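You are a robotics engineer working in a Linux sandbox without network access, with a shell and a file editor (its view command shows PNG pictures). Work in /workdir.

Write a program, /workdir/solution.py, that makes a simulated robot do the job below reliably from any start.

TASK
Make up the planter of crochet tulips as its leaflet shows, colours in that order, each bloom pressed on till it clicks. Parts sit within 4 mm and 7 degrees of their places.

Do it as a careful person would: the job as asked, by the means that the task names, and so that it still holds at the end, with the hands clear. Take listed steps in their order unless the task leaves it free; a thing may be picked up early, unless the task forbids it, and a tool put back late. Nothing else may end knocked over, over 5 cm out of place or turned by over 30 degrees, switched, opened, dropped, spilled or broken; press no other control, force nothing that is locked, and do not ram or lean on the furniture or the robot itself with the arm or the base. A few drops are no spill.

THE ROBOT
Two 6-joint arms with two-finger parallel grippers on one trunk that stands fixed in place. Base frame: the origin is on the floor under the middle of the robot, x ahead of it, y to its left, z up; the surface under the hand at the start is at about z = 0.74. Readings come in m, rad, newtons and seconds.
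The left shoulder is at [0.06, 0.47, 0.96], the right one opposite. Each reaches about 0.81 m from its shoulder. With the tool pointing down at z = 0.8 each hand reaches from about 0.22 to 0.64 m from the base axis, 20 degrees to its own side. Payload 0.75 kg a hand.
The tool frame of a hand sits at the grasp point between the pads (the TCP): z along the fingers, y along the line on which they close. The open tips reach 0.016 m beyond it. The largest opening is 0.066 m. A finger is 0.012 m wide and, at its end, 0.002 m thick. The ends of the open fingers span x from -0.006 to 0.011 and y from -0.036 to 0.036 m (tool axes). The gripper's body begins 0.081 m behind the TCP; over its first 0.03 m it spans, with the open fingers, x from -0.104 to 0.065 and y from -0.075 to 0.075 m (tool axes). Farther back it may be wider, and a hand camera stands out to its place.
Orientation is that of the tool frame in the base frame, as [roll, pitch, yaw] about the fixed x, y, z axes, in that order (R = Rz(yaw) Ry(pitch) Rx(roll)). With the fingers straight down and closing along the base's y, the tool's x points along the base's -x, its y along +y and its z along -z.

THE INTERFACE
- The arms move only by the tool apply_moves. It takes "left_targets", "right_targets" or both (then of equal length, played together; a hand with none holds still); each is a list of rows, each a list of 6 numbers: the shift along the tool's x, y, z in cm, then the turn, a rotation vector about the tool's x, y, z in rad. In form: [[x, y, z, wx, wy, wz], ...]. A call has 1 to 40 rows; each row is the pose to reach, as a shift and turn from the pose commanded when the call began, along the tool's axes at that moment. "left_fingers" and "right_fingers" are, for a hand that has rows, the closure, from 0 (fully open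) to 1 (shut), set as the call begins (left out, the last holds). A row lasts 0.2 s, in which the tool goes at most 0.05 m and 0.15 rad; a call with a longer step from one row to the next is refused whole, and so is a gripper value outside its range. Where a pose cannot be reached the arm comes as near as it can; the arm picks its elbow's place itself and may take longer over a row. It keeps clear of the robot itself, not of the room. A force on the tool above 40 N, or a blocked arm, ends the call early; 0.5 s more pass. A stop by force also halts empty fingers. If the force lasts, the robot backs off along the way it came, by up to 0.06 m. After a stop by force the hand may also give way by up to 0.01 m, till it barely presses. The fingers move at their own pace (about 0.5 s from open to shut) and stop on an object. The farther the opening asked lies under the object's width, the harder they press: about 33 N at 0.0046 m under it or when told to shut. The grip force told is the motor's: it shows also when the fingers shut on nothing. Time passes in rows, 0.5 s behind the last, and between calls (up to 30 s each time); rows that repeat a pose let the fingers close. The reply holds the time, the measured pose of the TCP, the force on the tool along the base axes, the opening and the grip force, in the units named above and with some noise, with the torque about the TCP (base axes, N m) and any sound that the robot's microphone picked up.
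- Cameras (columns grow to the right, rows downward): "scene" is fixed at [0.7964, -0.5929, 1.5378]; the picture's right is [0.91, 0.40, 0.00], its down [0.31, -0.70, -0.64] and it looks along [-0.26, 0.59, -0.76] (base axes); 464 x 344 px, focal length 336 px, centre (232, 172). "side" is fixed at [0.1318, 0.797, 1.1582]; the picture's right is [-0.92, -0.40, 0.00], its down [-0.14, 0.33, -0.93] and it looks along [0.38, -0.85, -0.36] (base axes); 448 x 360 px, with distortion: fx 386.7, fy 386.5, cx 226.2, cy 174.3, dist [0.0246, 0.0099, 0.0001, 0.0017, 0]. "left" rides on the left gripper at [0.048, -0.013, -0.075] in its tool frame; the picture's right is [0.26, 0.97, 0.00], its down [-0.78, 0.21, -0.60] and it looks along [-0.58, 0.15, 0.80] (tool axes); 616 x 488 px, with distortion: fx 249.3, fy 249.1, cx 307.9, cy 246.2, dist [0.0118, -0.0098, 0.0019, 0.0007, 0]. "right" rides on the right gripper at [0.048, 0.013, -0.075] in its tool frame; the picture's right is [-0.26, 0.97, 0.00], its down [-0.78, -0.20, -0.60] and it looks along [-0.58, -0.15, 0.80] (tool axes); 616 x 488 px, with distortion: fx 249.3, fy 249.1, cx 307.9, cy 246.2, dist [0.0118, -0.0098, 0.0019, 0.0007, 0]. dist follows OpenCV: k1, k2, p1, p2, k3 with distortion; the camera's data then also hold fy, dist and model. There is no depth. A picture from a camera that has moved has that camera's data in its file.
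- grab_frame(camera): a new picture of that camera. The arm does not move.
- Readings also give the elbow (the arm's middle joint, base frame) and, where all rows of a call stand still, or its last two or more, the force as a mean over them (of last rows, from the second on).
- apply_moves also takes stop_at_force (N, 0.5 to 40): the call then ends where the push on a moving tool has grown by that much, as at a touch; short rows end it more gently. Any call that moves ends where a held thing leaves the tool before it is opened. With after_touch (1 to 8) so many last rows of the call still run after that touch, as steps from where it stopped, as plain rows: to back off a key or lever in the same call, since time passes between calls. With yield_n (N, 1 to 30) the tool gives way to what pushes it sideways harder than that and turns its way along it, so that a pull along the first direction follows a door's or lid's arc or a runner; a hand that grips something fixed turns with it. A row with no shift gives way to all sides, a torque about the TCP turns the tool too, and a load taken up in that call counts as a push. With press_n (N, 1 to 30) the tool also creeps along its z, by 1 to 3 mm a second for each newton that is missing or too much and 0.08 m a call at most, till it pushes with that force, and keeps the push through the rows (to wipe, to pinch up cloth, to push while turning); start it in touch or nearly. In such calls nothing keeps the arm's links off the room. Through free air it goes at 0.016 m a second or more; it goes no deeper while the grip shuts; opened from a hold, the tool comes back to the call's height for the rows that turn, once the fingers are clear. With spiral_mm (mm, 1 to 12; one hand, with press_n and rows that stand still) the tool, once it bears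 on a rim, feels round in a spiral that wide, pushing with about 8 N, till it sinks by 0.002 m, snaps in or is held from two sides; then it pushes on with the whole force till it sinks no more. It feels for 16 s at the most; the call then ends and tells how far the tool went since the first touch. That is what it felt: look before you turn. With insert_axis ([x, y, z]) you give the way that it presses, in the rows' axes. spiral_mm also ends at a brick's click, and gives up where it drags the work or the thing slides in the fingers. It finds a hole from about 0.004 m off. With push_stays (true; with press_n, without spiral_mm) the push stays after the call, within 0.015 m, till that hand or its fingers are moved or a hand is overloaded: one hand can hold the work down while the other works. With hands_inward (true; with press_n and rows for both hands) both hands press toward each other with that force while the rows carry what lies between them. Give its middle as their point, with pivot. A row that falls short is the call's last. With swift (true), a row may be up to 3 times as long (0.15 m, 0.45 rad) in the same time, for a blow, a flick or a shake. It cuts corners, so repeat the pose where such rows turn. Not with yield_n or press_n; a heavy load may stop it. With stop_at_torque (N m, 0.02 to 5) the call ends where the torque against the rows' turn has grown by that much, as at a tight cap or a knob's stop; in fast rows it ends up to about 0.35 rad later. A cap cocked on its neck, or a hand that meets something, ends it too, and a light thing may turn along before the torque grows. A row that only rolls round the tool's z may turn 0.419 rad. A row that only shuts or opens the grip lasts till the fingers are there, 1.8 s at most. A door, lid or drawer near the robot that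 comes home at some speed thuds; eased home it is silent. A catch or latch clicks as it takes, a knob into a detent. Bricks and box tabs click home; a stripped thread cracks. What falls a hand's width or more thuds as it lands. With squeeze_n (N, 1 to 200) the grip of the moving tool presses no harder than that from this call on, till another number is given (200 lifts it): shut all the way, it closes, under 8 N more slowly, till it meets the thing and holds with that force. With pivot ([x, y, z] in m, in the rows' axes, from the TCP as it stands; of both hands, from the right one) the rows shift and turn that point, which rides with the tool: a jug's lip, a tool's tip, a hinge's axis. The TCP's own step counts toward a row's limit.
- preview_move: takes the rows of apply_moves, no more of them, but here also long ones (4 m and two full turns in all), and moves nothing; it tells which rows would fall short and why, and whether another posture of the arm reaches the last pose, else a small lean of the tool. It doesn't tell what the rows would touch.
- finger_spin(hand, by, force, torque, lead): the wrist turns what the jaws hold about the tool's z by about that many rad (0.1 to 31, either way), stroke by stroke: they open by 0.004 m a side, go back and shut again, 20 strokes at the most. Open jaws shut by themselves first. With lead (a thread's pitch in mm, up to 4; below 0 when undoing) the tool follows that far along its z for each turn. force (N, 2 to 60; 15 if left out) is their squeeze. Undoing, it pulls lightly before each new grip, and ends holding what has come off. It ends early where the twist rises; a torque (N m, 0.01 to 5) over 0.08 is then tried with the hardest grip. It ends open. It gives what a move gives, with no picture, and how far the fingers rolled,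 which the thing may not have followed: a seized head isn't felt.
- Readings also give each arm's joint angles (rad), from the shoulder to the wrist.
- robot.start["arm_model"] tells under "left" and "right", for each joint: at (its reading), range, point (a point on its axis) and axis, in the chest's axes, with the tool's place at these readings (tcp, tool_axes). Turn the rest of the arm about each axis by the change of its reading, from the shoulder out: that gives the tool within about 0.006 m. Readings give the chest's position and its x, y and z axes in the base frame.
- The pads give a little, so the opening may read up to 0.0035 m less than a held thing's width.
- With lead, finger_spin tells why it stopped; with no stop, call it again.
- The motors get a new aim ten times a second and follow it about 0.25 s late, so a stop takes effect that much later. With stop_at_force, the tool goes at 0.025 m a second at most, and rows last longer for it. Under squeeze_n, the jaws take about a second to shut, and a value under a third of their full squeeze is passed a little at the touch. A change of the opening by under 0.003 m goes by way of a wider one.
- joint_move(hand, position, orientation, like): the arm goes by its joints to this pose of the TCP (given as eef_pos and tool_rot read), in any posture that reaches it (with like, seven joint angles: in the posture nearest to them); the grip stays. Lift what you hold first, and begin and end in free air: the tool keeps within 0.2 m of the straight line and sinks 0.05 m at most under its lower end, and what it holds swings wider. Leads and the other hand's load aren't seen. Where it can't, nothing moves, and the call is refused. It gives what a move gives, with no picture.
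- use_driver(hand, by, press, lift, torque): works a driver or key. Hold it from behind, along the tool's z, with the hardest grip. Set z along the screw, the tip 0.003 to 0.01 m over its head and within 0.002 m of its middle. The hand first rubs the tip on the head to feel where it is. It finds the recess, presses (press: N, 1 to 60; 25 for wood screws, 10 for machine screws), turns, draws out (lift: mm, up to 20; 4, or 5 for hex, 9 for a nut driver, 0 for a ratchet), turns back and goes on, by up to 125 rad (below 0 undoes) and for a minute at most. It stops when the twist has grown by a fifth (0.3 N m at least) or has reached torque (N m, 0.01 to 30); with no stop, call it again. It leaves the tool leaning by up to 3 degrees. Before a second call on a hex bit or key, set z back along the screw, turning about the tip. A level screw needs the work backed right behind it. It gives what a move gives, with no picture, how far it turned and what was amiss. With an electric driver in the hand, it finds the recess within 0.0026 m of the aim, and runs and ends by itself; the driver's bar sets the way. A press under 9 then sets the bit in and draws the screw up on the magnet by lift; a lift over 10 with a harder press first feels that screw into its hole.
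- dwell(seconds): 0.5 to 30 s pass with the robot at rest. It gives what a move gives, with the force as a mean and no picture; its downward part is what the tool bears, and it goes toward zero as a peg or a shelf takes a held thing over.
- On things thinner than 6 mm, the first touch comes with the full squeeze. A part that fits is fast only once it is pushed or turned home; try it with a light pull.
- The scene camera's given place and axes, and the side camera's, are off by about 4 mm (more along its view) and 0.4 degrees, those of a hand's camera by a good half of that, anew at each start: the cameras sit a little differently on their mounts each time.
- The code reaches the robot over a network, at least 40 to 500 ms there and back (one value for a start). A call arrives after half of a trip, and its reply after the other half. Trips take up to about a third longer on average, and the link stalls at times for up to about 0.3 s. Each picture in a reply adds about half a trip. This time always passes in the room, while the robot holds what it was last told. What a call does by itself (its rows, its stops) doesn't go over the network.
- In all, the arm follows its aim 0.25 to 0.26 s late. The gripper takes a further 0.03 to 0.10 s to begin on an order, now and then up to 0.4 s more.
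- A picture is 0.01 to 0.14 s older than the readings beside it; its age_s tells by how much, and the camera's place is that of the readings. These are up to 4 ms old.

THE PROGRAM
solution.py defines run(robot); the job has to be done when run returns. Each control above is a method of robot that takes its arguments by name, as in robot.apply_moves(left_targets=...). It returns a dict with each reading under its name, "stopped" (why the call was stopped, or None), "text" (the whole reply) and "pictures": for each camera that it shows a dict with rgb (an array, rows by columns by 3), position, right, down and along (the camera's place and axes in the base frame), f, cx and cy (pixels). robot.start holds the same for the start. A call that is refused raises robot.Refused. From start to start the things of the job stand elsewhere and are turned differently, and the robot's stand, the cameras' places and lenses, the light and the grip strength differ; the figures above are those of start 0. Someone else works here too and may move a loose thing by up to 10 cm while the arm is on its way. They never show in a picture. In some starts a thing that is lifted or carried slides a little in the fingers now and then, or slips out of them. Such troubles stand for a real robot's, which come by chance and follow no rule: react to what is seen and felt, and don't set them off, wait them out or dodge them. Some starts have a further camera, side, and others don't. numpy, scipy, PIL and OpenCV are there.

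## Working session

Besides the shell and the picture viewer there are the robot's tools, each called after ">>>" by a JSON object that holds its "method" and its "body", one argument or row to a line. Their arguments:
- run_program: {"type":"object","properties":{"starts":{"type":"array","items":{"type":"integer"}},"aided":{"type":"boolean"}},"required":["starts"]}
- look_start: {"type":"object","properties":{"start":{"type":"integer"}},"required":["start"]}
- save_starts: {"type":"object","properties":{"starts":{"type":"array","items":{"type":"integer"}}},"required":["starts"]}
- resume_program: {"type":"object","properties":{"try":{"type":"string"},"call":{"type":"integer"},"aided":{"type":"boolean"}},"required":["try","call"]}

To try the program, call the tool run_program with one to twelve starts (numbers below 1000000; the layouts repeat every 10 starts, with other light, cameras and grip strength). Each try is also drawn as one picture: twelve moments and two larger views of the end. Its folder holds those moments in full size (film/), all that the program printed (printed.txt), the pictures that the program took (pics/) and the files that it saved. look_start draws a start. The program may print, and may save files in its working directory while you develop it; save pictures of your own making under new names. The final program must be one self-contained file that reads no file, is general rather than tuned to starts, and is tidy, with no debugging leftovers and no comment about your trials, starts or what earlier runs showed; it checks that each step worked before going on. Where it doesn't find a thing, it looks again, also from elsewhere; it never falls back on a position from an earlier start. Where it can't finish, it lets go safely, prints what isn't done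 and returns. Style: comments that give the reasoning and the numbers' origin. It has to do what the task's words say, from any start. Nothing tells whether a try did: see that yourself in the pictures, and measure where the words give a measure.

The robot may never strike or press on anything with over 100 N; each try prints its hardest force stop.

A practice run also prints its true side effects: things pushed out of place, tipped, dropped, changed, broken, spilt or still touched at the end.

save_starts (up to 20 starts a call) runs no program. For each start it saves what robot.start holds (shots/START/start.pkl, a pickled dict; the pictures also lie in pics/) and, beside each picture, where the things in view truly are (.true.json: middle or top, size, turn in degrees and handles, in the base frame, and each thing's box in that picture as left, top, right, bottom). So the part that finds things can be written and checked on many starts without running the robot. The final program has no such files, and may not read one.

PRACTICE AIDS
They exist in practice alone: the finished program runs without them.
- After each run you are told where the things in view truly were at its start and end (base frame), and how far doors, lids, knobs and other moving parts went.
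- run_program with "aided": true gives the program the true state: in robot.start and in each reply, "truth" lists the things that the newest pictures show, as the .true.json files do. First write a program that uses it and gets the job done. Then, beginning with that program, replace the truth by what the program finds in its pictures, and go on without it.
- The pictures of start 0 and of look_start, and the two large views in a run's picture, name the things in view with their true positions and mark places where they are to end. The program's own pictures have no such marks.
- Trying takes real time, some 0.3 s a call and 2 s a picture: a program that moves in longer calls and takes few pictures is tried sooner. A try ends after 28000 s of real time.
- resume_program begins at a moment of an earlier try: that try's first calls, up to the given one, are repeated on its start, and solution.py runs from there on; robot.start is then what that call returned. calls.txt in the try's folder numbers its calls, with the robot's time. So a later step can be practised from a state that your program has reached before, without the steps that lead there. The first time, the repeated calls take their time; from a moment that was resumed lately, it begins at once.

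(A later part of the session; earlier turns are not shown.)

```bash
cd /workdir; cat src/60_bench.py src/70_handling.py
```

```text
# ----------------------------------------------------------------------------
# The bench: what is where, and looking and moving about on it
# ----------------------------------------------------------------------------

# Places of the left camera (x, y, z) and the spots on the table that it looks at
# (x, y); the right one mirrors them. They cover all that the arm can reach from
# several sides, and turn each joint enough to calibrate it.
SURVEY = np.array([(.25, .45, 1.10, .40, .45), (.45, .52, 1.12, .64, .47), (.42, .50, 1.05, .45, .10),
                   (.55, .40, 1.10, .50, .17), (.52, .33, 1.10, .70, .28), (.46, .16, 1.06, .76, .00),
                   (.38, .12, 1.12, .56, .02), (.28, .08, 1.10, .40, -.06), (.32, .14, 1.05, .70, .20),
                   (.35, .22, 1.08, .50, .42), (.30, .25, 1.12, .48, .24), (.22, .30, 1.10, .30, .14),
                   (.24, .16, 1.10, .25, -.02), (.27, .42, 1.10, .26, .26), (.30, .42, 1.05, .62, .05)])

KIT = [PLANTER_KIND, PAD_KIND, RACK_KIND, *BLOOM_KINDS.values(), TOADSTOOL_KIND] + [LEAVES_KIND, STEM_KIND] * 5
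SEEN_WELL = 0.4  # true parts have half of their outline or more confirmed, ghosts a quarter


class Bench:
    def __init__(self, robot):
        self.link = Link(robot)
        self.arms = list(self.link.arms.values())
        self.parts = [Part(kind) for kind in KIT]
        self.planter, self.pad, self.rack = self.parts[:3]
        self.clutter = Clutter()

    def placed(self, without=()):
        """The parts whose places are known, apart from those in a hand."""
        held = [arm.held for arm in self.arms]
        return [part for part in self.parts if not part.lost and part not in held and part not in without]

    def space(self, arm, without=(), other_postures=None, extra=()):
        """What an arm must avoid, with the other arm where it is or in the given postures."""
        other = arm.other
        postures = [other.q] if other_postures is None else other_postures
        moving = [arm_skin(other, q, other.opening) for q in postures]
        if other.held:
            moving += [other.chain.tool(q).place(other.load) for q in postures]
        return Space(arm, np.vstack([self.clutter.skin, *extra] + [part.skin for part in self.placed(without)]),
                     np.vstack(moving))

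    def go(self, arm, q, opening=None):
        """Take an arm to a posture by a free way, setting the fingers to opening where there is most room."""
        space = self.space(arm)
        if opening is not None and abs(opening - arm.opening) > 2 * MM:
            path = space.route(arm.q, q, min(arm.opening, opening))
            room = space.room(path, max(arm.opening, opening))
            roomy = np.argmax(room >= min(room.max(), TRAVEL_ROOM))
            if roomy:
                arm.follow(path[:roomy + 1])
            arm.fingers(opening)
        if np.abs(q - arm.q).max() > 0.02:
            arm.follow(space.route(arm.q, q, arm.opening, arm.load))

    def park(self, arm):
        self.go(arm, arm.parked)
        if not arm.aim_known:
            arm.regain_aim()

    def retreat(self, arm):
        """Park an arm from wherever it got stuck."""
        for away in ((0, 0), (10 * MM, 30 * MM), (40 * MM, 0), (40 * MM, 30 * MM)):
            try:
                if any(away):
                    arm.straight(backed_off(arm.tool, away), stride=0.006, learn=False)
                return self.park(arm)
            except Trouble as trouble:
                print(f"While backing off: {trouble}.")

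    def look(self, arm):
        """Take a picture, and note the loose parts that are no longer where they were."""
        view = arm.look()
        self.clutter.carve(view)
        for part in self.placed():
            if not part.fitted and length(part.pose.p - view.pose.p) < 0.45 and view.emptiness(part.skin) > 0.55:
                print(f"The {part.kind.name} has left its place.")
                part.lost = True
        return view

    def tour(self, shift=(0, 0, 0)):
        """Pictures of the whole table from above all things, with the cameras shifted so from their usual places."""
        views = []
        for arm in [arm for arm in self.arms if not arm.held]:
            mirror = np.array([1, np.sign(arm.chain.shoulder[1]), 1])
            self.park(arm.other)
            for row in SURVEY:
                pose = arm.looking((row[:3] + shift) * mirror, np.r_[row[3:], TABLE_Z + 0.02] * mirror, 14 * DEG)
                q = arm.chain.solve(pose)
                if arm.chain.possible(q):
                    with contextlib.suppress(NoWay):
                        self.go(arm, q, FULL_OPENING)
                        views.append(arm.look())
            self.park(arm)
        return views

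    def survey(self):
        """Calibrate the arms and find the kit. Returns the pictures."""
        for arm in self.arms:
            arm.follow(np.linspace(arm.q, arm.parked, 20), learn=False)
            arm.regain_aim()
        views = self.tour()
        for arm in self.arms:
            arm.learn_camera([view for view in views if view.arm is arm])
        calibrate(views, {arm.side: arm.chain for arm in self.arms})
        self.find_lost(Slices(views), standing_only=True)
        self.level(views)
        for view in views:
            self.clutter.carve(view)
        self.clutter.forget(self.placed())
        return views

    def level(self, views):
        """Calibration leaves the table a few mm off level: fit a plane through the parts' feet."""
        feet = np.array([part.pose.p - part.kind.rests[0].p for part in self.placed()])
        if len(feet) < 8:
            raise Hopeless("the kit is not on the table")
        middle = feet.mean(0)
        slope = least_squares(lambda slope: (feet - middle) @ np.r_[slope[:2], 1] + slope[2], np.zeros(3),
                              loss="soft_l1", f_scale=1 * MM).x
        R = swing(unit(np.r_[slope[:2], 1]), UP)
        anchor = Pose(np.r_[middle[:2], TABLE_Z + slope[2]] - R @ middle, R)
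        for arm in self.arms:
            arm.chain.anchor = anchor
        for thing in views + self.placed():
            thing.pose = anchor @ thing.pose
        for part in self.placed():
            guess = self.guess(part, 3)
            fit([guess], views, 3 * MM)
            part.pose = guess.pose

    def around(self, part):
        """The parts that may hide a part, and the green ones among them if it is green."""
        held = [arm.held for arm in self.arms if arm.held]
        for arm in self.arms:
            if arm.held:
                arm.held.pose = arm.tool @ arm.grip
        screens = [other for other in self.placed() + held if other is not part]
        return screens, [other for other in screens if {part.kind, other.kind} <= {STEM_KIND, LEAVES_KIND}]

    def guess(self, part, shift_mm):
        """A guess that a part is where it was last seen, resting as it did."""
        kind, pose = part.kind, part.pose
        if part.fitted and part is not self.pad:
            # It rides on the axis of a hole, in which a stem leans by up to 2 degrees. Leaves turn at a touch.
            mouth = min(self.pad.pose.place(HOLES), key=lambda mouth: length(mouth[:2] - pose.p[:2]))
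            return Guess(kind.shape, standing(*mouth[:2], yaw_of(pose), pose.p[2]),
                         spread((1.2, 1.2, shift_mm), (2, 2, 15 if kind is LEAVES_KIND else 1)),
                         Pose(mouth, np.eye(3)), *self.around(part))
        on_table = abs(pose.R[2, 2]) > 0.99 and abs(part.skin[:, 2].min() - TABLE_Z) < 4 * MM
        if on_table and pose.R[2, 2] > 0:
            pose = standing(*pose.p[:2], yaw_of(pose))
        lean = 0.3 if on_table else 2.5
        swivel = np.clip(shift_mm * MM / length(kind.shape.corners[:, :2]).max() / DEG, 0.5, 6)
        return Guess(EYELETS if part is self.pad and part.fitted else kind.shape, pose,
                     spread((shift_mm, shift_mm, 1), (lean, lean, swivel)), None, *self.around(part))

    def find_lost(self, slices, standing_only=False):
        lost = [part for part in self.parts if part.lost]
        for kind in dict.fromkeys(part.kind for part in lost):
            wanted = [part for part in lost if part.kind is kind]
            rests = kind.rests[:1] if standing_only else kind.rests
            taken = [part for part in self.placed() if not (part.fitted and self.planter.lost)]
            for part, guess in zip(wanted, slices.find(kind, len(wanted), rests, taken)):
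                self.update(part, guess.pose)

    def search(self):
        """Find the parts that are lost, with the cameras at other places each time."""
        for shift in ((0, 0, 0), (-0.04, 0.04, -0.03), (0.03, -0.03, 0.03)):
            if any(part.lost for part in self.parts):
                self.find_lost(Slices(self.tour(shift)))
        lost = [part.kind.name for part in self.parts if part.lost]
        if lost:
            raise Hopeless(f"these can't be found: {', '.join(lost)}")

    def update(self, part, pose):
        """Note where a part is. All that is fitted rides with the planter and the pad."""
        if part is self.planter and part.pose or part is self.pad and part.fitted:
            shift = part.kind.like(pose, part.pose) @ part.pose.inverse()
            for rider in self.parts:
                if rider.fitted or rider is self.planter:
                    rider.pose = shift @ rider.pose
        else:
            part.pose = part.kind.like(pose, part.pose) if part.fitted else pose
        part.lost = False

    def watch(self, arm, points, eyes, nearest, without=(), other_postures=None, steepness=30 * DEG):
        """Take an arm to the best place from which it sees these points, and look."""
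        space = self.space(arm, other_postures=other_postures)
        for q in itertools.islice(lookouts(space, points, self.placed(without), eyes, nearest, steepness), 6):
            try:
                self.go(arm, q, FULL_OPENING)
            except NoWay:
                continue
            return self.look(arm)
        raise Trouble(f"the {arm.side} arm has no place to watch from")


# ----------------------------------------------------------------------------
# Handling: taking a part, setting it down, fitting it, dragging the planter
# ----------------------------------------------------------------------------

# The task allows 4 mm and 7 degrees; the rest is left for the error of measuring.
PLACE_LIMIT, TURN_LIMIT = 3 * MM, 5 * DEG


def misfit(kind, pose, seat):
    """How far a part is off its seat, as a share of what is allowed."""
    turned = length(rotvec_of(kind.like(pose, seat).R @ seat.R.T))
    return max(length(pose.p - seat.p) / PLACE_LIMIT, turned / TURN_LIMIT)


class Worker(Bench):
    def measure(self, part, views, shift_mm=4):
        """Place a part more exactly. If the views don't confirm it, it is lost."""
        guess = self.guess(part, shift_mm)
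        fit_widely([guess], views, 2 * shift_mm * MM)
        if guess.agreement < SEEN_WELL:
            (self.planter if part.fitted else part).lost = True
            raise Trouble(f"the {part.kind.name} is not where it was")
        self.update(part, guess.pose)

    def held_guess(self, arm):
        """A guess that a part sits in the fingers as it did. It may swing about the line on which they close."""
        tool, part = arm.tool, arm.held
        pose, across = tool @ arm.grip, tool.R[:, 1]
        ahead = unit(np.cross(across, pose.R[:, 2]))
        frame = Pose(tool.place(PINCH), np.c_[ahead, across, np.cross(ahead, across)])
        swivel = 8 if part.kind is LEAVES_KIND else 1
        return Guess(part.kind.shape, pose, spread((2.5, 1.2, 2.5), (1.5, 4, swivel)), frame, *self.around(part))

    def measure_grip(self, arm, views):
        guess = self.held_guess(arm)
        fit_widely([guess], views, 5 * MM)
        if guess.agreement > SEEN_WELL:
            arm.grip = arm.tool.inverse() @ guess.pose

    def grasp(self, part, move):
        """Shut a hand on a part, after a last look at it."""
        arm, kind, hold = move.arm, part.kind, move.hold
        self.park(arm.other)
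        if not arm.aim_known:
            self.park(arm)
        self.go(arm, arm.chain.solve(backed_off(move.source @ hold.tool, kind.approach)), hold.opening(WIDE))
        self.measure(part, [self.look(arm)])
        source = kind.like(part.pose, move.source)
        tool = source @ hold.tool
        try:
            arm.straight(backed_off(tool, np.multiply(kind.approach, 0.35)))
            arm.straight(tool, stride=0.005)
            if arm.settle(tool.place(PINCH), PINCH, 1 * MM) > 3 * MM:
                raise Trouble(f"something keeps the hand from the {kind.name}")
            grip = arm.tool.inverse() @ source
            arm.fingers(0)
            if abs(arm.opening - hold.width) > min(3 * MM, hold.width / 2):
                raise Trouble(f"the hand missed the {kind.name}")
        except Trouble:
            part.lost = not part.fitted
            arm.fingers(hold.opening(WIDE))
            arm.straight(backed_off(arm.tool, kind.approach))
            raise
        # The jaws draw the part to their middle.
        arm.held, arm.hold = part, hold
        arm.grip = grip.shifted([0, -grip.place(hold.tool.place(PINCH))[1], 0])

    def take(self, part, move):
        arm = move.arm
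        self.grasp(part, move)
        arm.straight(arm.tool.shifted(UP * part.kind.lift), stride=0.006)
        self.measure_grip(arm, [self.look(arm)])

    def let_go(self, arm):
        part = arm.release()
        arm.fingers(arm.opening + LOOSE)
        arm.straight(backed_off(arm.tool, WITHDRAWAL), stride=0.006)
        return part

    def set_down(self, arm, target):
        self.go(arm, arm.chain.solve(target.shifted(UP * SETTING_RISE) @ arm.grip.inverse()))
        self.measure_grip(arm, [self.look(arm)])
        arm.straight(target.shifted(UP * 4 * MM) @ arm.grip.inverse(), stride=0.005, relax=False)
        arm.lower(arm.grip.p, target.p, 2, 3 * MM)
        part = self.let_go(arm)
        part.pose = target
        self.measure(part, [self.look(arm)])

    def drag(self, move, path):
        """Slide the planter, which is too heavy to lift, through these poses."""
        arm = move.arm
        self.grasp(self.planter, move)
        try:
            now = arm.tool
            arm.follow(arm.chain.solve(path @ path[0].inverse() @ now), stride=0.006, learn=False)
        finally:
            if arm.held:
                self.let_go(arm)
        self.measure(self.planter, [self.look(arm), self.watch(arm.other, self.planter.pose.place(
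            PAD_KIND.tips + 46 * MM * UP), [], 0.25, [self.planter])], 6)

    def sight(self, arm, slot, way):
        """Measure the held part and what is to take it in the same pictures, from two sides or more.

        The other arm looks on from where it is clear of the tool poses in way.
        """
        kind, host = slot.kind, slot.below.part
        mouth = slot.pose.place(kind.tips + UP * slot.depth)
        # Eyelets are flat and show best from above, while a stem's pin is hidden from there by the held part.
        shown, steepness = {STEM_KIND: (10, 22), PLANTER_KIND: (46, 25), PAD_KIND: (0, 42)}[host.kind]
        rises = np.array([-shown * MM, kind.gap, kind.gap + (30 if kind is STEM_KIND else 8) * MM])
        points = np.vstack([mouth + UP * rise for rise in rises])
        nearest = 0.11 + 0.8 * length(kind.tips).max()
        eyes, views, postures = [arm.chain.camera(arm.q).p], [], arm.chain.solve(stacked(way))
        for attempt in range(3):
            views.append(self.watch(arm.other, points, eyes, nearest, [host, self.planter], postures, steepness * DEG))
            eyes.append(views[-1].pose.p)
            if not attempt:
                views.append(self.look(arm))
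            held, below = self.held_guess(arm), self.guess(host, 0.5 if host.kind is STEM_KIND else 2.5)
            fit_widely([held, below], views, 5 * MM)
            doubt = max(np.hypot(held.doubt(tip), below.doubt(host.pose.local(point)))
                        for tip, point in zip(kind.tips, mouth))
            if min(held.agreement, below.agreement) > SEEN_WELL and doubt < 2 * kind.aim:
                break
        if below.agreement < SEEN_WELL:
            self.planter.lost = True
            raise Trouble(f"the place for the {kind.name} is not where it was")
        if held.agreement < SEEN_WELL:
            raise Trouble(f"the {kind.name} can't be made out in the fingers")
        arm.grip = arm.tool.inverse() @ held.pose
        self.update(host, below.pose)

    def fit_in(self, arm, slot, target):
        """Put the held part in its slot, turned as in target, and let go of it there."""
        kind = slot.kind

        def tool(rise):
            return kind.like(slot.pose, target) @ standing(0, 0, z=rise) @ arm.grip.inverse()

        self.go(arm, arm.chain.solve(tool(slot.hover)))
        for _ in range(3):
            self.sight(arm, slot, [tool(slot.hover), tool(0), backed_off(tool(0), WITHDRAWAL)])
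            if misfit(kind, arm.tool @ arm.grip, slot.pose.shifted(UP * slot.hover)) < 2:
                break
            arm.straight(tool(slot.hover), stride=0.004)
        # After two misses the measuring is likely to be biased, so the aim goes round the measured place.
        aside = turn(UP * 2.4 * slot.tries) @ [2 * kind.aim, 0, 0] * (slot.tries > 1)
        slot.tries += 1
        try:
            arm.come_down_to(tool(slot.depth + 3 * MM).shifted(aside), arm.grip.place(kind.tips), kind.aim)
            arm.slide(-6 * MM * UP, 2 * MM)
            self.push_home(arm, slot, aside)
        finally:
            rise = arm.held and (arm.tool @ arm.grip).p[2] - slot.pose.p[2]
            # A part that is well in is left there: pulled out, it could jam and lift what takes it.
            if arm.held and rise > slot.depth - min(slot.depth / 2, 12 * MM):
                arm.straight(arm.tool.shifted(UP * (slot.hover - rise)), stride=0.005, learn=False)
                raise Trouble(f"the {kind.name} did not go in")
        self.leave(arm, slot)

    def push_home(self, arm, slot, aside=0.0):
        """Push the held part down till it clicks, if it is a bloom, or else goes no deeper."""
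        kind, snaps = slot.kind, self.link.snaps
        for _ in range(3):  # a part may slide up in the fingers, and then has to go deeper
            arm.lower(arm.grip.p, slot.pose.p + aside, kind.force, max(slot.depth / 8, 3 * MM),
                      lambda: kind.clicks and self.link.snaps > snaps)
            slot.clicked |= self.link.snaps > snaps
            if kind.clicks and self.link.snaps > snaps:
                return
            expected = arm.tool @ arm.grip
            self.measure_grip(arm, [self.look(arm), self.look(arm.other)])
            if (arm.tool @ arm.grip).p[2] - expected.p[2] < 1.5 * MM:
                return

    def leave(self, arm, slot):
        """Let go of a part in its slot, and see that it stays as it should."""
        part = self.let_go(arm)
        part.pose = leftward(part.pose) if part is self.pad else part.kind.like(part.pose, slot.pose)
        slot.part, part.fitted = part, True
        views = [self.look(arm), self.look(arm.other)]
        while not self.check(slot, views):
            if len(views) > 3:
                slot.part, part.fitted, part.lost = None, False, True
                raise Trouble(f"the {part.kind.name} has not stayed in its place")
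            views.append(self.watch(arm.other, part.skin[::20], [view.pose.p for view in views], 0.15, [part]))
        self.park(arm.other)

    def check(self, slot, views):
        """Measure the part in a slot and note whether it sits well. Returns whether the views showed it."""
        part = slot.part
        guess = self.guess(part, 3)
        fit_widely([guess], views, 6 * MM)
        if guess.agreement < SEEN_WELL:
            return False
        part.pose = part.kind.like(guess.pose, part.pose)
        seat = slot.pose if part is self.pad else slot.planned(self.site)
        if part is not self.pad:  # its hole holds it sideways
            seat = Pose(np.r_[part.pose.p[:2], seat.p[2]], seat.R)
        slot.done = misfit(part.kind, part.pose, seat) < 1 and (slot.clicked or not part.kind.clicks)
        if slot.done and part.kind is STEM_KIND:  # the hole's floor tells its height better than its small top does
            part.pose = part.pose.shifted(seat.p - part.pose.p)
        return True

    def adjust(self, slot, move):
        """Take hold of a part that is in its slot, but askew or too high, and put it right."""
        arm, kind = move.arm, slot.kind
        self.grasp(slot.part, move)
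        try:
            self.measure_grip(arm, [self.look(arm)])
            goal = kind.like(slot.pose, move.source)
            rise = (arm.tool @ arm.grip).p[2] - goal.p[2] + 3 * MM
            arm.straight(goal.shifted(UP * rise) @ arm.grip.inverse(), stride=0.003, relax=False)
            self.push_home(arm, slot)
        finally:
            if arm.held:
                self.leave(arm, slot)
```

```bash
cd /workdir; cat src/85_run.py src/30_arm.py; cat dev/j.py dev/few.py dev/lyingtest.py
```

```text
# ----------------------------------------------------------------------------
# The job
# ----------------------------------------------------------------------------

MOST_MOVES, MOST_TROUBLES = 100, 30  # the job takes 17 moves, and some more for parts that rest on the way


class Job(Planner):
    def carry_out(self, move, part, slot=None):
        if not move.arm:
            raise Trouble(f"there is no way to move the {part.kind.name}")
        if move.arm.held is not part:
            self.take(part, move)
        if move.last:
            self.fit_in(move.arm, slot, move.target)
        else:
            self.set_down(move.arm, move.target)

    def prepare(self):
        """Make one move toward having the planter at its site and room around it. Returns whether one was needed."""
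        in_the_way = self.in_the_way()
        if in_the_way:
            move, part = self.plan_aside(in_the_way)
            if move.arm or self.path and any(swept(part, self.path) for part in in_the_way):
                self.carry_out(move, part)
                return True
        if self.path and misfit(PLANTER_KIND, self.planter.pose, self.path[-1]) < 5:
            self.path = None
        if self.path:
            self.drag(*self.plan_drag())
        return bool(self.path)

    def fill(self, step):
        """Make one move toward filling a step's slots."""
        kinds = dict.fromkeys(slot.kind for slot in step if not slot.part)
        for slot in [slot for kind in kinds for slot in self.open_slots(kind)]:
            move, part = self.plan(self.loose(slot.kind), slot)
            if move.arm:
                return self.carry_out(move, part, slot)
        # Other parts stand too close to these.
        wanted = np.array([part.pose.p for kind in kinds for part in self.loose(kind)])
        gaps = {part: level_gaps(part.skin, wanted, 0.15).min() for part in self.movable() if part.kind not in kinds}
        for neighbour in sorted(gaps, key=gaps.get):
            move = self.plan_aside([neighbour])[0] if gaps[neighbour] < 0.15 else Move()
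            if move.arm:
                return self.carry_out(move, neighbour)
        raise Trouble(f"there is no way to fit the {part.kind.name}")

    def advance(self):
        """Make the next move. Returns whether anything was left to do."""
        step = next((step for step in self.steps if not all(slot.settled for slot in step)), [])
        held = next((arm.held for arm in self.arms if arm.held), None)
        askew = next((slot for slot in step if slot.part and not slot.settled), None)
        if held and not self.path and held.kind in [slot.kind for slot in step]:
            slot = self.open_slots(held.kind)[0]
            self.carry_out(*self.plan([held], slot), slot)
        elif held:
            self.carry_out(*self.plan_aside([held]))
        elif askew:
            askew.corrections += 1
            self.adjust(askew, self.plan_adjusting(askew.part))
        elif step and (self.pad.fitted or not self.prepare()):
            self.fill(step)
        return bool(step)

    def inspect(self):
        """Look the planter over, a pair of holes at a time. Returns whether all still sits well."""
        views = []
        for hole in HOLES.reshape(3, 2, 3).mean(1):
            points = self.pad.pose.place(hole + np.outer([20, 60, 110], UP) * MM)
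            arm, eyes = min(self.arms, key=lambda arm: length(arm.chain.shoulder - points[0])), []
            self.park(arm.other)
            for _ in range(2):
                views.append(self.watch(arm, points, eyes, 0.2, self.parts))
                eyes.append(views[-1].pose.p)
        for slot in self.slots:
            self.check(slot, views)
        return all(slot.settled for slot in self.slots)

    def begin(self):
        """Calibrate, find the kit and read the leaflet."""
        colours = read_leaflet(self.survey()) or read_leaflet(self.tour((0.04, 0, -0.02)))
        if not colours:
            raise Hopeless("the leaflet can't be read")
        print("The leaflet shows, from the left:", ", ".join(colours))
        self.lay_out(colours)

    def work(self):
        troubles = 0
        for _ in range(MOST_MOVES):
            try:
                self.decided &= not self.planter.lost
                if self.planter.lost or not any(arm.held for arm in self.arms):
                    self.search()
                if not self.decided and not self.pad.fitted:
                    self.choose_site()
                if not self.advance() and self.inspect():
                    return
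            except Trouble as trouble:
                print(f"Trouble: {trouble}.")
                troubles += 1
                if troubles > MOST_TROUBLES:
                    break
                for arm in sorted(self.arms, key=lambda arm: arm.held is not None):
                    self.retreat(arm)
        raise Hopeless("too much went wrong")

    def finish(self):
        """Leave the hands empty and clear of everything."""
        for arm in self.arms:
            if arm.held:
                with contextlib.suppress(Trouble):
                    self.carry_out(*self.plan_aside([arm.held]))
            self.retreat(arm)


def run(robot):
    job = Job(robot)
    try:
        job.begin()
        job.work()
    except (Hopeless, Trouble) as reason:
        print(f"Giving up: {reason}.")
    job.finish()
    undone = [slot.kind.name for slot in job.slots if not slot.done] if job.slots else ["all parts"]
    print("Not fitted as they should be: " + ", ".join(undone) if undone else "The planter is made up.")


# ----------------------------------------------------------------------------
# Moving a soft, sticky arm precisely
# ----------------------------------------------------------------------------

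class Trouble(Exception):
    """A step that did not work; the caller may look again and retry."""


class Hopeless(Exception):
    """The job can't be finished."""


FULL_OPENING = 66 * MM

# A joint rests below its aim by SAG for each N m of weight on it, and friction
# holds it back by STICK plus STICK_BY_LOAD for each N m. It yields by GIVE for
# each N m of a push. All are in rad, measured as aim minus reading.
SAG = np.array([0, 3.0, 2.9, 16, 12, 0]) * 1e-3
STICK = np.array([4.0, 3.5, 3.0, 2, 2, 4]) * 1e-3
STICK_BY_LOAD = np.array([0, 1.3, 1.2, 0, 0, 0]) * 1e-3
GIVE = np.array([3.0, 4.0, 3.7, 16, 11, 40]) * 1e-3


class Arm:
    """One arm, steered through the aims of its joints so as to allow for their lag."""

    def __init__(self, link, side):
        self.link, self.side = link, side
        self.chain = Chain(link.robot.start, side)
        self.update(link.robot.start)
        self.trim = np.zeros((2, 6))  # learnt lag beyond the model, going down and going up
        self.lose_aim()
        # Parked, the hand hangs in front of its shoulder, 0.3 m above the table.
        self.parked = self.chain.solve(Pose(self.chain.shoulder + [0.24, 0, 0.09], leaning(0, 0.1)))
        self.held = None  # the part in the fingers
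        self.grip = None  # its pose in the tool frame
        self.hold = None  # and how it was taken

    def update(self, reply):
        self.q = self.chain.read(reply, self.side)
        self.opening = reply[self.side + "_gripper_width"]

    @property
    def tool(self):
        return self.chain.tool(self.q)

    @property
    def other(self):
        return next(arm for arm in self.link.arms.values() if arm is not self)

    @property
    def load(self):
        """Points of the held part in the tool frame, or None."""
        skin = self.held and self.held.kind.shape.skin
        return self.held and self.grip.place(skin[::1 + len(skin) // 600])

    def learn_camera(self, views):
        """Find the fingers in this camera's pictures; they are its grey card."""
        brightest = np.max([view.rgb.max(2) for view in views], axis=0)
        always_dark = (brightest < 0.45 * np.percentile(brightest, 75)).astype(np.uint8)
        core = cv2.erode(always_dark, np.ones((9, 9))) > 0
        self.grey = np.mean([view.rgb[core].mean(0) for view in views], axis=0)
        self.finger_pixels = cv2.dilate(always_dark, np.ones((13, 13))) > 0

    def aims(self, q, way=0):
        """The aims that bring the joints to q, going up (way 1), down (-1) or resting (0)."""
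        load = self.chain.weight_torque(q)
        trim = (self.trim[0] * (1 - way) + self.trim[1] * (1 + way)) / 2
        return q - SAG * load + way * (STICK + STICK_BY_LOAD * np.abs(load)) + trim

    def lose_aim(self):
        """Rows count from the commanded pose, which after a stop can only be guessed."""
        self.aim, self.aim_known = self.aims(self.q), False

    def regain_aim(self):
        """joint_move takes an absolute pose, so it makes the commanded pose known again."""
        aim = self.aims(self.q)
        pose = self.chain.nominal(aim)
        try:
            reply = self.link.call("joint_move", hand=self.side, position=pose.p.tolist(),
                                   orientation=Rotation.from_matrix(pose.R).as_euler("xyz").tolist(),
                                   like=np.insert(aim * self.chain.sign, 2, 0.0).tolist())
        except self.link.robot.Refused:
            return
        self.aim, self.aim_known = aim, not reply["stopped"]

    def _rows(self, poses, **options):
        """Command poses of the faultless arm's tool, 40 at the most."""
        rows = self.chain.nominal(self.aim).inverse() @ poses
        reply = self.link.call("apply_moves", **options, **{
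            self.side + "_targets": np.c_[rows.p * 100, rotvec_of(rows.R).round(9)].tolist()})
        self.aim = self.chain.solve_nominal(poses[-1])
        if reply["stopped"]:
            self.lose_aim()
        self.check_grip()
        if reply["stopped"]:
            raise Trouble(f"the {self.side} arm was stopped: {reply['stopped']}")

    def check_grip(self):
        if self.held and self.opening < self.hold.width / 2:
            part = self.release()
            part.lost = True
            raise Trouble(f"the {part.kind.name} slipped out of the fingers")

    def release(self):
        """Note that the held part is held no longer."""
        part, self.held = self.held, None
        part.pose = self.tool @ self.grip
        return part

    def send(self, aims):
        lead_in = int(np.abs(aims[0] - self.aim).max() / 0.03)
        aims = np.vstack([np.linspace(self.aim, aims[0], lead_in + 2)[1:-1], aims])
        for first in range(0, len(aims), 40):
            self._rows(self.chain.nominal(aims[first:first + 40]))

    def _paced(self, path, stride):
        """The path cut into rows within their limits, with a gentle start and end."""
        pose = self.chain.nominal(path)
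        effort = np.max([length(np.diff(pose.p, axis=0)) / stride,
                         length(rotvec_of(pose.R[1:] @ transposed(pose.R[:-1]))) / 0.11,
                         np.abs(np.diff(path, axis=0)).max(1) / 0.15], axis=0)
        done = np.r_[0, np.cumsum(effort + 1e-9)]
        rows = np.arange(np.ceil(done[-1]) + 1) + 0.5
        share = np.cumsum(np.minimum(1, np.minimum(rows, rows[::-1])))
        marks = np.r_[0, share / share[-1]] * done[-1]
        return np.stack([np.interp(marks, done, joint) for joint in path.T], axis=1)

    def follow(self, path, stride=0.03, relax=True, learn=True):
        """Go through these postures, by stride a row.

        A joint that is held by friction slowly creeps on to its aim, so at the
        end the aims are relaxed to the middle of the friction band.
        """
        path = self._paced(np.vstack([self.q, path]), stride)
        way = np.clip(np.diff(path, axis=0) / 0.05e-3, -1, 1)
        aims = self.aims(path[1:], way)
        self.send(np.vstack([aims, aims[-1], aims[-1]] + [self.aims(path[-1])] * relax))
        miss = path[-1] - self.q
        if np.abs(miss).max() > 0.08:  # far more than friction and load explain
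            self.lose_aim()
            raise Trouble(f"the {self.side} arm did not arrive")
        if learn:
            lesson = np.clip(miss, -0.01, 0.01) * (np.abs(way[-1]) == 1)
            self.trim += lesson * (0.3 + 0.15 * np.outer([-1, 1], way[-1]))
            self.trim = np.clip(self.trim, -0.03, 0.03)

    def straight(self, goal, stride=0.01, **options):
        path = self.chain.solve(self.tool.toward(goal, np.linspace(0, 1, 16)[1:]))
        if not self.chain.possible(path).all() or np.abs(np.diff(path, axis=0)).max() > 0.5:
            raise Trouble(f"the {self.side} arm can't go straight there")
        self.follow(path, stride, **options)

    def slide(self, shift, stride=0.003):
        """Shift the aim without any turn, which would add a jitter of some mrad."""
        rows = int(np.clip(np.ceil(length(shift) / stride), 2, 39))
        share = np.r_[np.arange(1, rows + 1), rows] / rows
        self._rows(self.chain.nominal(self.aim).shifted(share[:, None] * shift))

    def _speeds(self, point):
        """How a point that rides with the tool moves with each joint."""
        J = self.chain.jacobian(self.q + self.chain.errors[OFFSETS])
        return J[:3] - cross_matrix(self.tool.R @ point) @ J[3:]

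    def settle(self, goal, point, tolerance, tries=5):
        """Nudge the arm till a point that rides with the tool is at goal.

        Each joint is taken as a hinge with play: it stays put till its aim has
        left the friction band. The band is taken narrow so as to fall short.
        """
        for _ in range(tries):
            wanted, shift = goal - self.tool.place(point), np.zeros(3)
            if length(wanted) < tolerance:
                break
            low = np.minimum(self.aims(self.q, -0.8), self.aim)
            high = np.maximum(self.aims(self.q, 0.8), self.aim)
            by_shift, speeds = np.linalg.inv(self.chain.jacobian(self.aim))[:, :3], self._speeds(point)
            for _ in range(60):
                aim = self.aim + by_shift @ shift
                shift += 0.6 * (wanted - speeds @ (aim - np.clip(aim, low, high)))
            self.slide(shift)
        return length(goal - self.tool.place(point))

    def come_down_to(self, pose, points, tolerance):
        """Arrive at pose from above with these points of the tool on their plumb lines.

        Each arrival scatters by about 1 mm, but the readings show by how much,
        and from there a short way straight down drifts by only a third of that.
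        So the hand bobs up and comes down again till an arrival is good.
        """
        bias = np.zeros(3)
        for attempt in range(14):
            bob = pose.shifted(bias + np.outer([8, 4, 0], UP) * MM)
            self.follow(self.chain.solve(bob), stride=0.004, relax=False, learn=attempt % 4 == 0)
            miss = pose.place(points) - self.tool.place(points)
            if length(miss[:, :2]).max() < tolerance * (1 + attempt / 10) and abs(miss[:, 2].mean()) < 1.5 * MM:
                return
            bias += 0.5 * miss.mean(0) * (attempt % 4 > 0)

    def lower(self, point, bottom, force, step, done=lambda: False):
        """Take a point of the tool straight down to bottom, pushing with force at the most.

        Aiming deeper would make a blocked tool skid sideways, as the joints give
        unequally. So the way that is owed is turned into a force, and each joint
        is given its own share of that force.
        """
        start, lag = self.tool, self.aim - self.aims(self.q)
        top = start.place(point)
        wanted, drift = top[2], np.zeros(3)
        while not done():
            at, speeds = self.tool.place(point), self._speeds(point)
            owed = max(at[2] - wanted, 0)
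            push = owed / (speeds[2] ** 2 @ GIVE)
            if push > force or at[2] < bottom[2] - 2 * MM:
                break
            advance = np.clip(at[2] - bottom[2], 3 * MM, step)
            wanted -= advance
            drift[:2] += 0.5 * np.clip(bottom - at, -2 * MM, 2 * MM)[:2]
            drift = np.clip(drift, -4 * MM, 4 * MM)
            q = self.chain.solve(start.shifted(drift + UP * (wanted + owed - top[2])))
            aim = self.aims(q) + lag - GIVE * speeds[2] * push
            self.send(np.array([(self.aim + aim) / 2, aim, aim]))
        self.send(np.array([self.aims(self.q)] * 2))

    def fingers(self, opening, squeeze=200):
        closure = float(np.clip(1 - opening / FULL_OPENING, 0, 1))
        self._rows(self.chain.nominal(self.aim[None]), squeeze_n=squeeze, **{self.side + "_fingers": closure})

    def look(self):
        picture = self.link.call("grab_frame", camera=self.side)["pictures"][self.side]
        for arm in (self, self.other):
            arm.check_grip()
        return View(picture, self, self.other)

    def looking(self, eye, at, lift=20 * DEG):
        """Tool poses from which the camera at eye sees at, lift off the fingers' direction.

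        The open fingers hide the sides of the picture from about 22 degrees on.
        """
        gaze = unit(at - eye)
        R = leaning(np.arctan2(gaze[..., 1], gaze[..., 0]), np.arccos(-gaze[..., 2]) - lift)
        return Pose(eye - apply(R, self.chain.mount().p), R)


class Link:
    """The robot's two arms, kept up to date by every reply."""

    def __init__(self, robot):
        self.robot = robot
        self.snaps = 0  # how many clicks the microphone has heard
        self.arms = {side: Arm(self, side) for side in ("left", "right")}

    def call(self, name, **arguments):
        reply = getattr(self.robot, name)(**arguments)
        self.snaps += sum("snap" in line or "click" in line
                          for line in reply["text"].splitlines() if line.startswith("heard"))
        for arm in self.arms.values():
            if arm.side + "_eef_pos" in reply:
                arm.update(reply)
        return reply
# ---- full job with logging ----
import traceback
def _err(part):
    """truth of the nearest thing of that kind against the belief"""
    key={'planter':'planter','pad':'pad','leaf pair':'leaf'}.get(part.kind.name,part.kind.name.split()[-1])
    c=part.kind.shape.corners; p=part.pose.place((c.min(0)+c.max(0))/2)
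    T=[t for t in DEV.truth if key in t['name']]
    if not T: return ''
    t=min(T,key=lambda t:length(np.array(t['centre'])-p)); return f"truth {t['centre']} d{(np.array(t['centre'])-p)/MM} yaw{t['yaw']} tilt{t['tilt']} z{t['foot_top_z']}"
class Dev(Job):
    def dev_state(s): return dict(colours=[x.kind.name.split()[0] for x in s.steps[3]] if s.steps else None,slots=[(s.parts.index(x.part) if x.part else None,x.done) for x in s.slots],path=P2(s.path),decided=s.decided,
        holds=[a.held and (P2(a.hold.tool),a.hold.width,a.hold.fits) for a in s.arms])
    def dev_restore(s,d):
        s.lay_out(d['colours']); s.path=d['path'] and Pose(*d['path']); s.decided=d['decided']
        for x,(k,done) in zip(s.slots,d['slots']): x.part=None if k is None else s.parts[k]; x.done=x.clicked=done
        for a,h in zip(s.arms,d['holds']): a.hold=h and Hold(Pose(*h[0]),h[1],fits=h[2])
    def advance(s): checkpoint(s); dump_views(); return super().advance()
    def choose_site(s):
        super().choose_site(); log('SITE',s.site.p*100,yaw_of(s.site)/DEG,bool(s.path))
    def carry_out(s,m,part,slot=None):
        if m.arm:
            t=m.target@m.hold.tool
            log('MOVE',part.kind.name,m.arm.side,'%.1f'%m.cost,'from',part.pose.p[:2]*100,('slot %d'%s.slots.index(slot)) if m.last else 'rest',m.target.p[:2]*100,'h%d t%d'%(np.arctan2(t.R[1,2],t.R[0,2])/DEG,m.hold.tilt),'at',m.hold.tool.place(PINCH)/MM)
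        super().carry_out(m,part,slot)
    def drag(s,m,path): log('MOVE drag',m.arm.side,path.p[-1]*100); super().drag(m,path); log('  dragged',s.planter.pose.p*100,yaw_of(s.planter.pose)/DEG,_err(s.planter))
    def adjust(s,slot,m):
        log('MOVE adjust',slot.kind.name); DEV.adj=getattr(DEV,'adj',0)+1
        if DEV.adj>globals().get('MOST_ADJ',8): raise Hopeless('dev: adjusts')
        super().adjust(slot,m)
    def check(s,slot,views):
        r=super().check(slot,views); p=slot.part
        seat=slot.pose if p is s.pad else slot.planned(s.site)
        log('  CHECK',s.slots.index(slot),p.kind.name,r,slot.done,(p.pose.p-seat.p)/MM,rotvec_of(p.kind.like(p.pose,seat).R@seat.R.T)/DEG,_err(p)); return r
    def push_home(s,arm,slot,*a):
        log('  entry',((arm.tool@arm.grip).p-slot.pose.p)/MM)
        try: super().push_home(arm,slot,*a)
        finally: log('  pushed',((arm.tool@arm.grip).p-slot.pose.p)/MM,'F',DEV.last.get(arm.side+'_contact_force'))
_settle=Arm.settle
def _s(self,goal,point,*a):
    r=_settle(self,goal,point,*a)
    if r>1.5*MM: log('  settle miss',(goal-self.tool.place(point))/MM,'F',DEV.last.get(self.side+'_contact_force'))
    return r
Arm.settle=_s
_print=print
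def print(*a,**k):
    if k.get('file'): return _print(*a,**k)
    _print(*a); log('PRINT',*a)
_lower=Arm.lower
def _l(self,point,bottom,force,step,done=lambda:False):
    T=[]
    def d():
        F=DEV.last.get(self.side+'_contact_force'); T.append('%.1f/%s'%((self.tool.place(point)-bottom)[2]/MM,F and '%.0f'%F[2])); return done()
    try: _lower(self,point,bottom,force,step,d)
    finally:
        if force>2: log('  lower',*T)
Arm.lower=_l
def find_ck(robot):
    t=robot.start['time_s']
    if t<1: return None
    best=None
    for f in sorted(glob.glob('/workdir/runs/*/log.txt')):
        for l in open(f):
            if 'CHECKPOINT' in l and abs(float(l.split()[1][:-2])-t)<0.6:
                c=os.path.basename(os.path.dirname(f))+'/ck%s.pkl'%l.split()[3]
                d=pickle.load(open('/workdir/runs/'+c,'rb')); s=d['state']
                e=sum(np.abs(Chain(d['start'],side).read(robot.start,side)-a['aim']).max() for side,a in zip(('left','right'),s['arms']))
                if best is None or e<best[0]: best=e,c
    log('RESUME',best); return best[1]
def run(robot):
    CK=find_ck(robot)
    job=begin(robot,Dev,CK)
    try:
        try:
            if not CK: job.begin()
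            job.work(); print('END done=%d/17'%sum(x.done for x in job.slots))
        except (Hopeless,Trouble) as reason: print('Giving up:',reason)
        job.finish()
    except Exception: log(traceback.format_exc()); raise
    finally: dump_views()
MOST_TROUBLES=3
exec(open('/workdir/dev/dry.py').read().split("if __name__")[0])
n=int(sys.argv[1]); b=make(n); b.choose_site(); rng=np.random.default_rng(1)
def until(kind):
    while True:
        step=next(s for s in b.steps if not all(x.done for x in s))
        if step[0].kind is kind and sum(x.done for x in step)>=min(2,len(step)-1): return step
        b.advance()
for kind in (STEM_KIND,LEAVES_KIND,BLOOM_KINDS['red'],TOADSTOOL_KIND):
    step=until(kind); slot=next(s for s in step if not s.part); part=b.loose(slot.kind)[0]; old=part.pose
    others=np.vstack([p.skin for p in b.placed([part])]+[b.clutter.skin])
    for rest in slot.kind.rests[1:]:
        out=[]; t0=time.time()
        while len(out)<14:
            part.pose=standing(*rng.uniform((.25,-.3,0),(.68,.4,6.3)))@rest
            gap=level_gaps(others,part.skin).min()
            if gap<4*MM: continue
            m,_=b.plan([part],slot); out.append('%.0f%s'%(m.cost,'' if m.last else '>') if m.arm else 'NONE(%d,%d g%d)'%(*(part.pose.p[:2]*100),gap/MM))
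        print(n,slot.kind.name,round(rest.R[2,2],1),*out,'%.0fs'%(time.time()-t0),flush=True)
    part.pose=old
```

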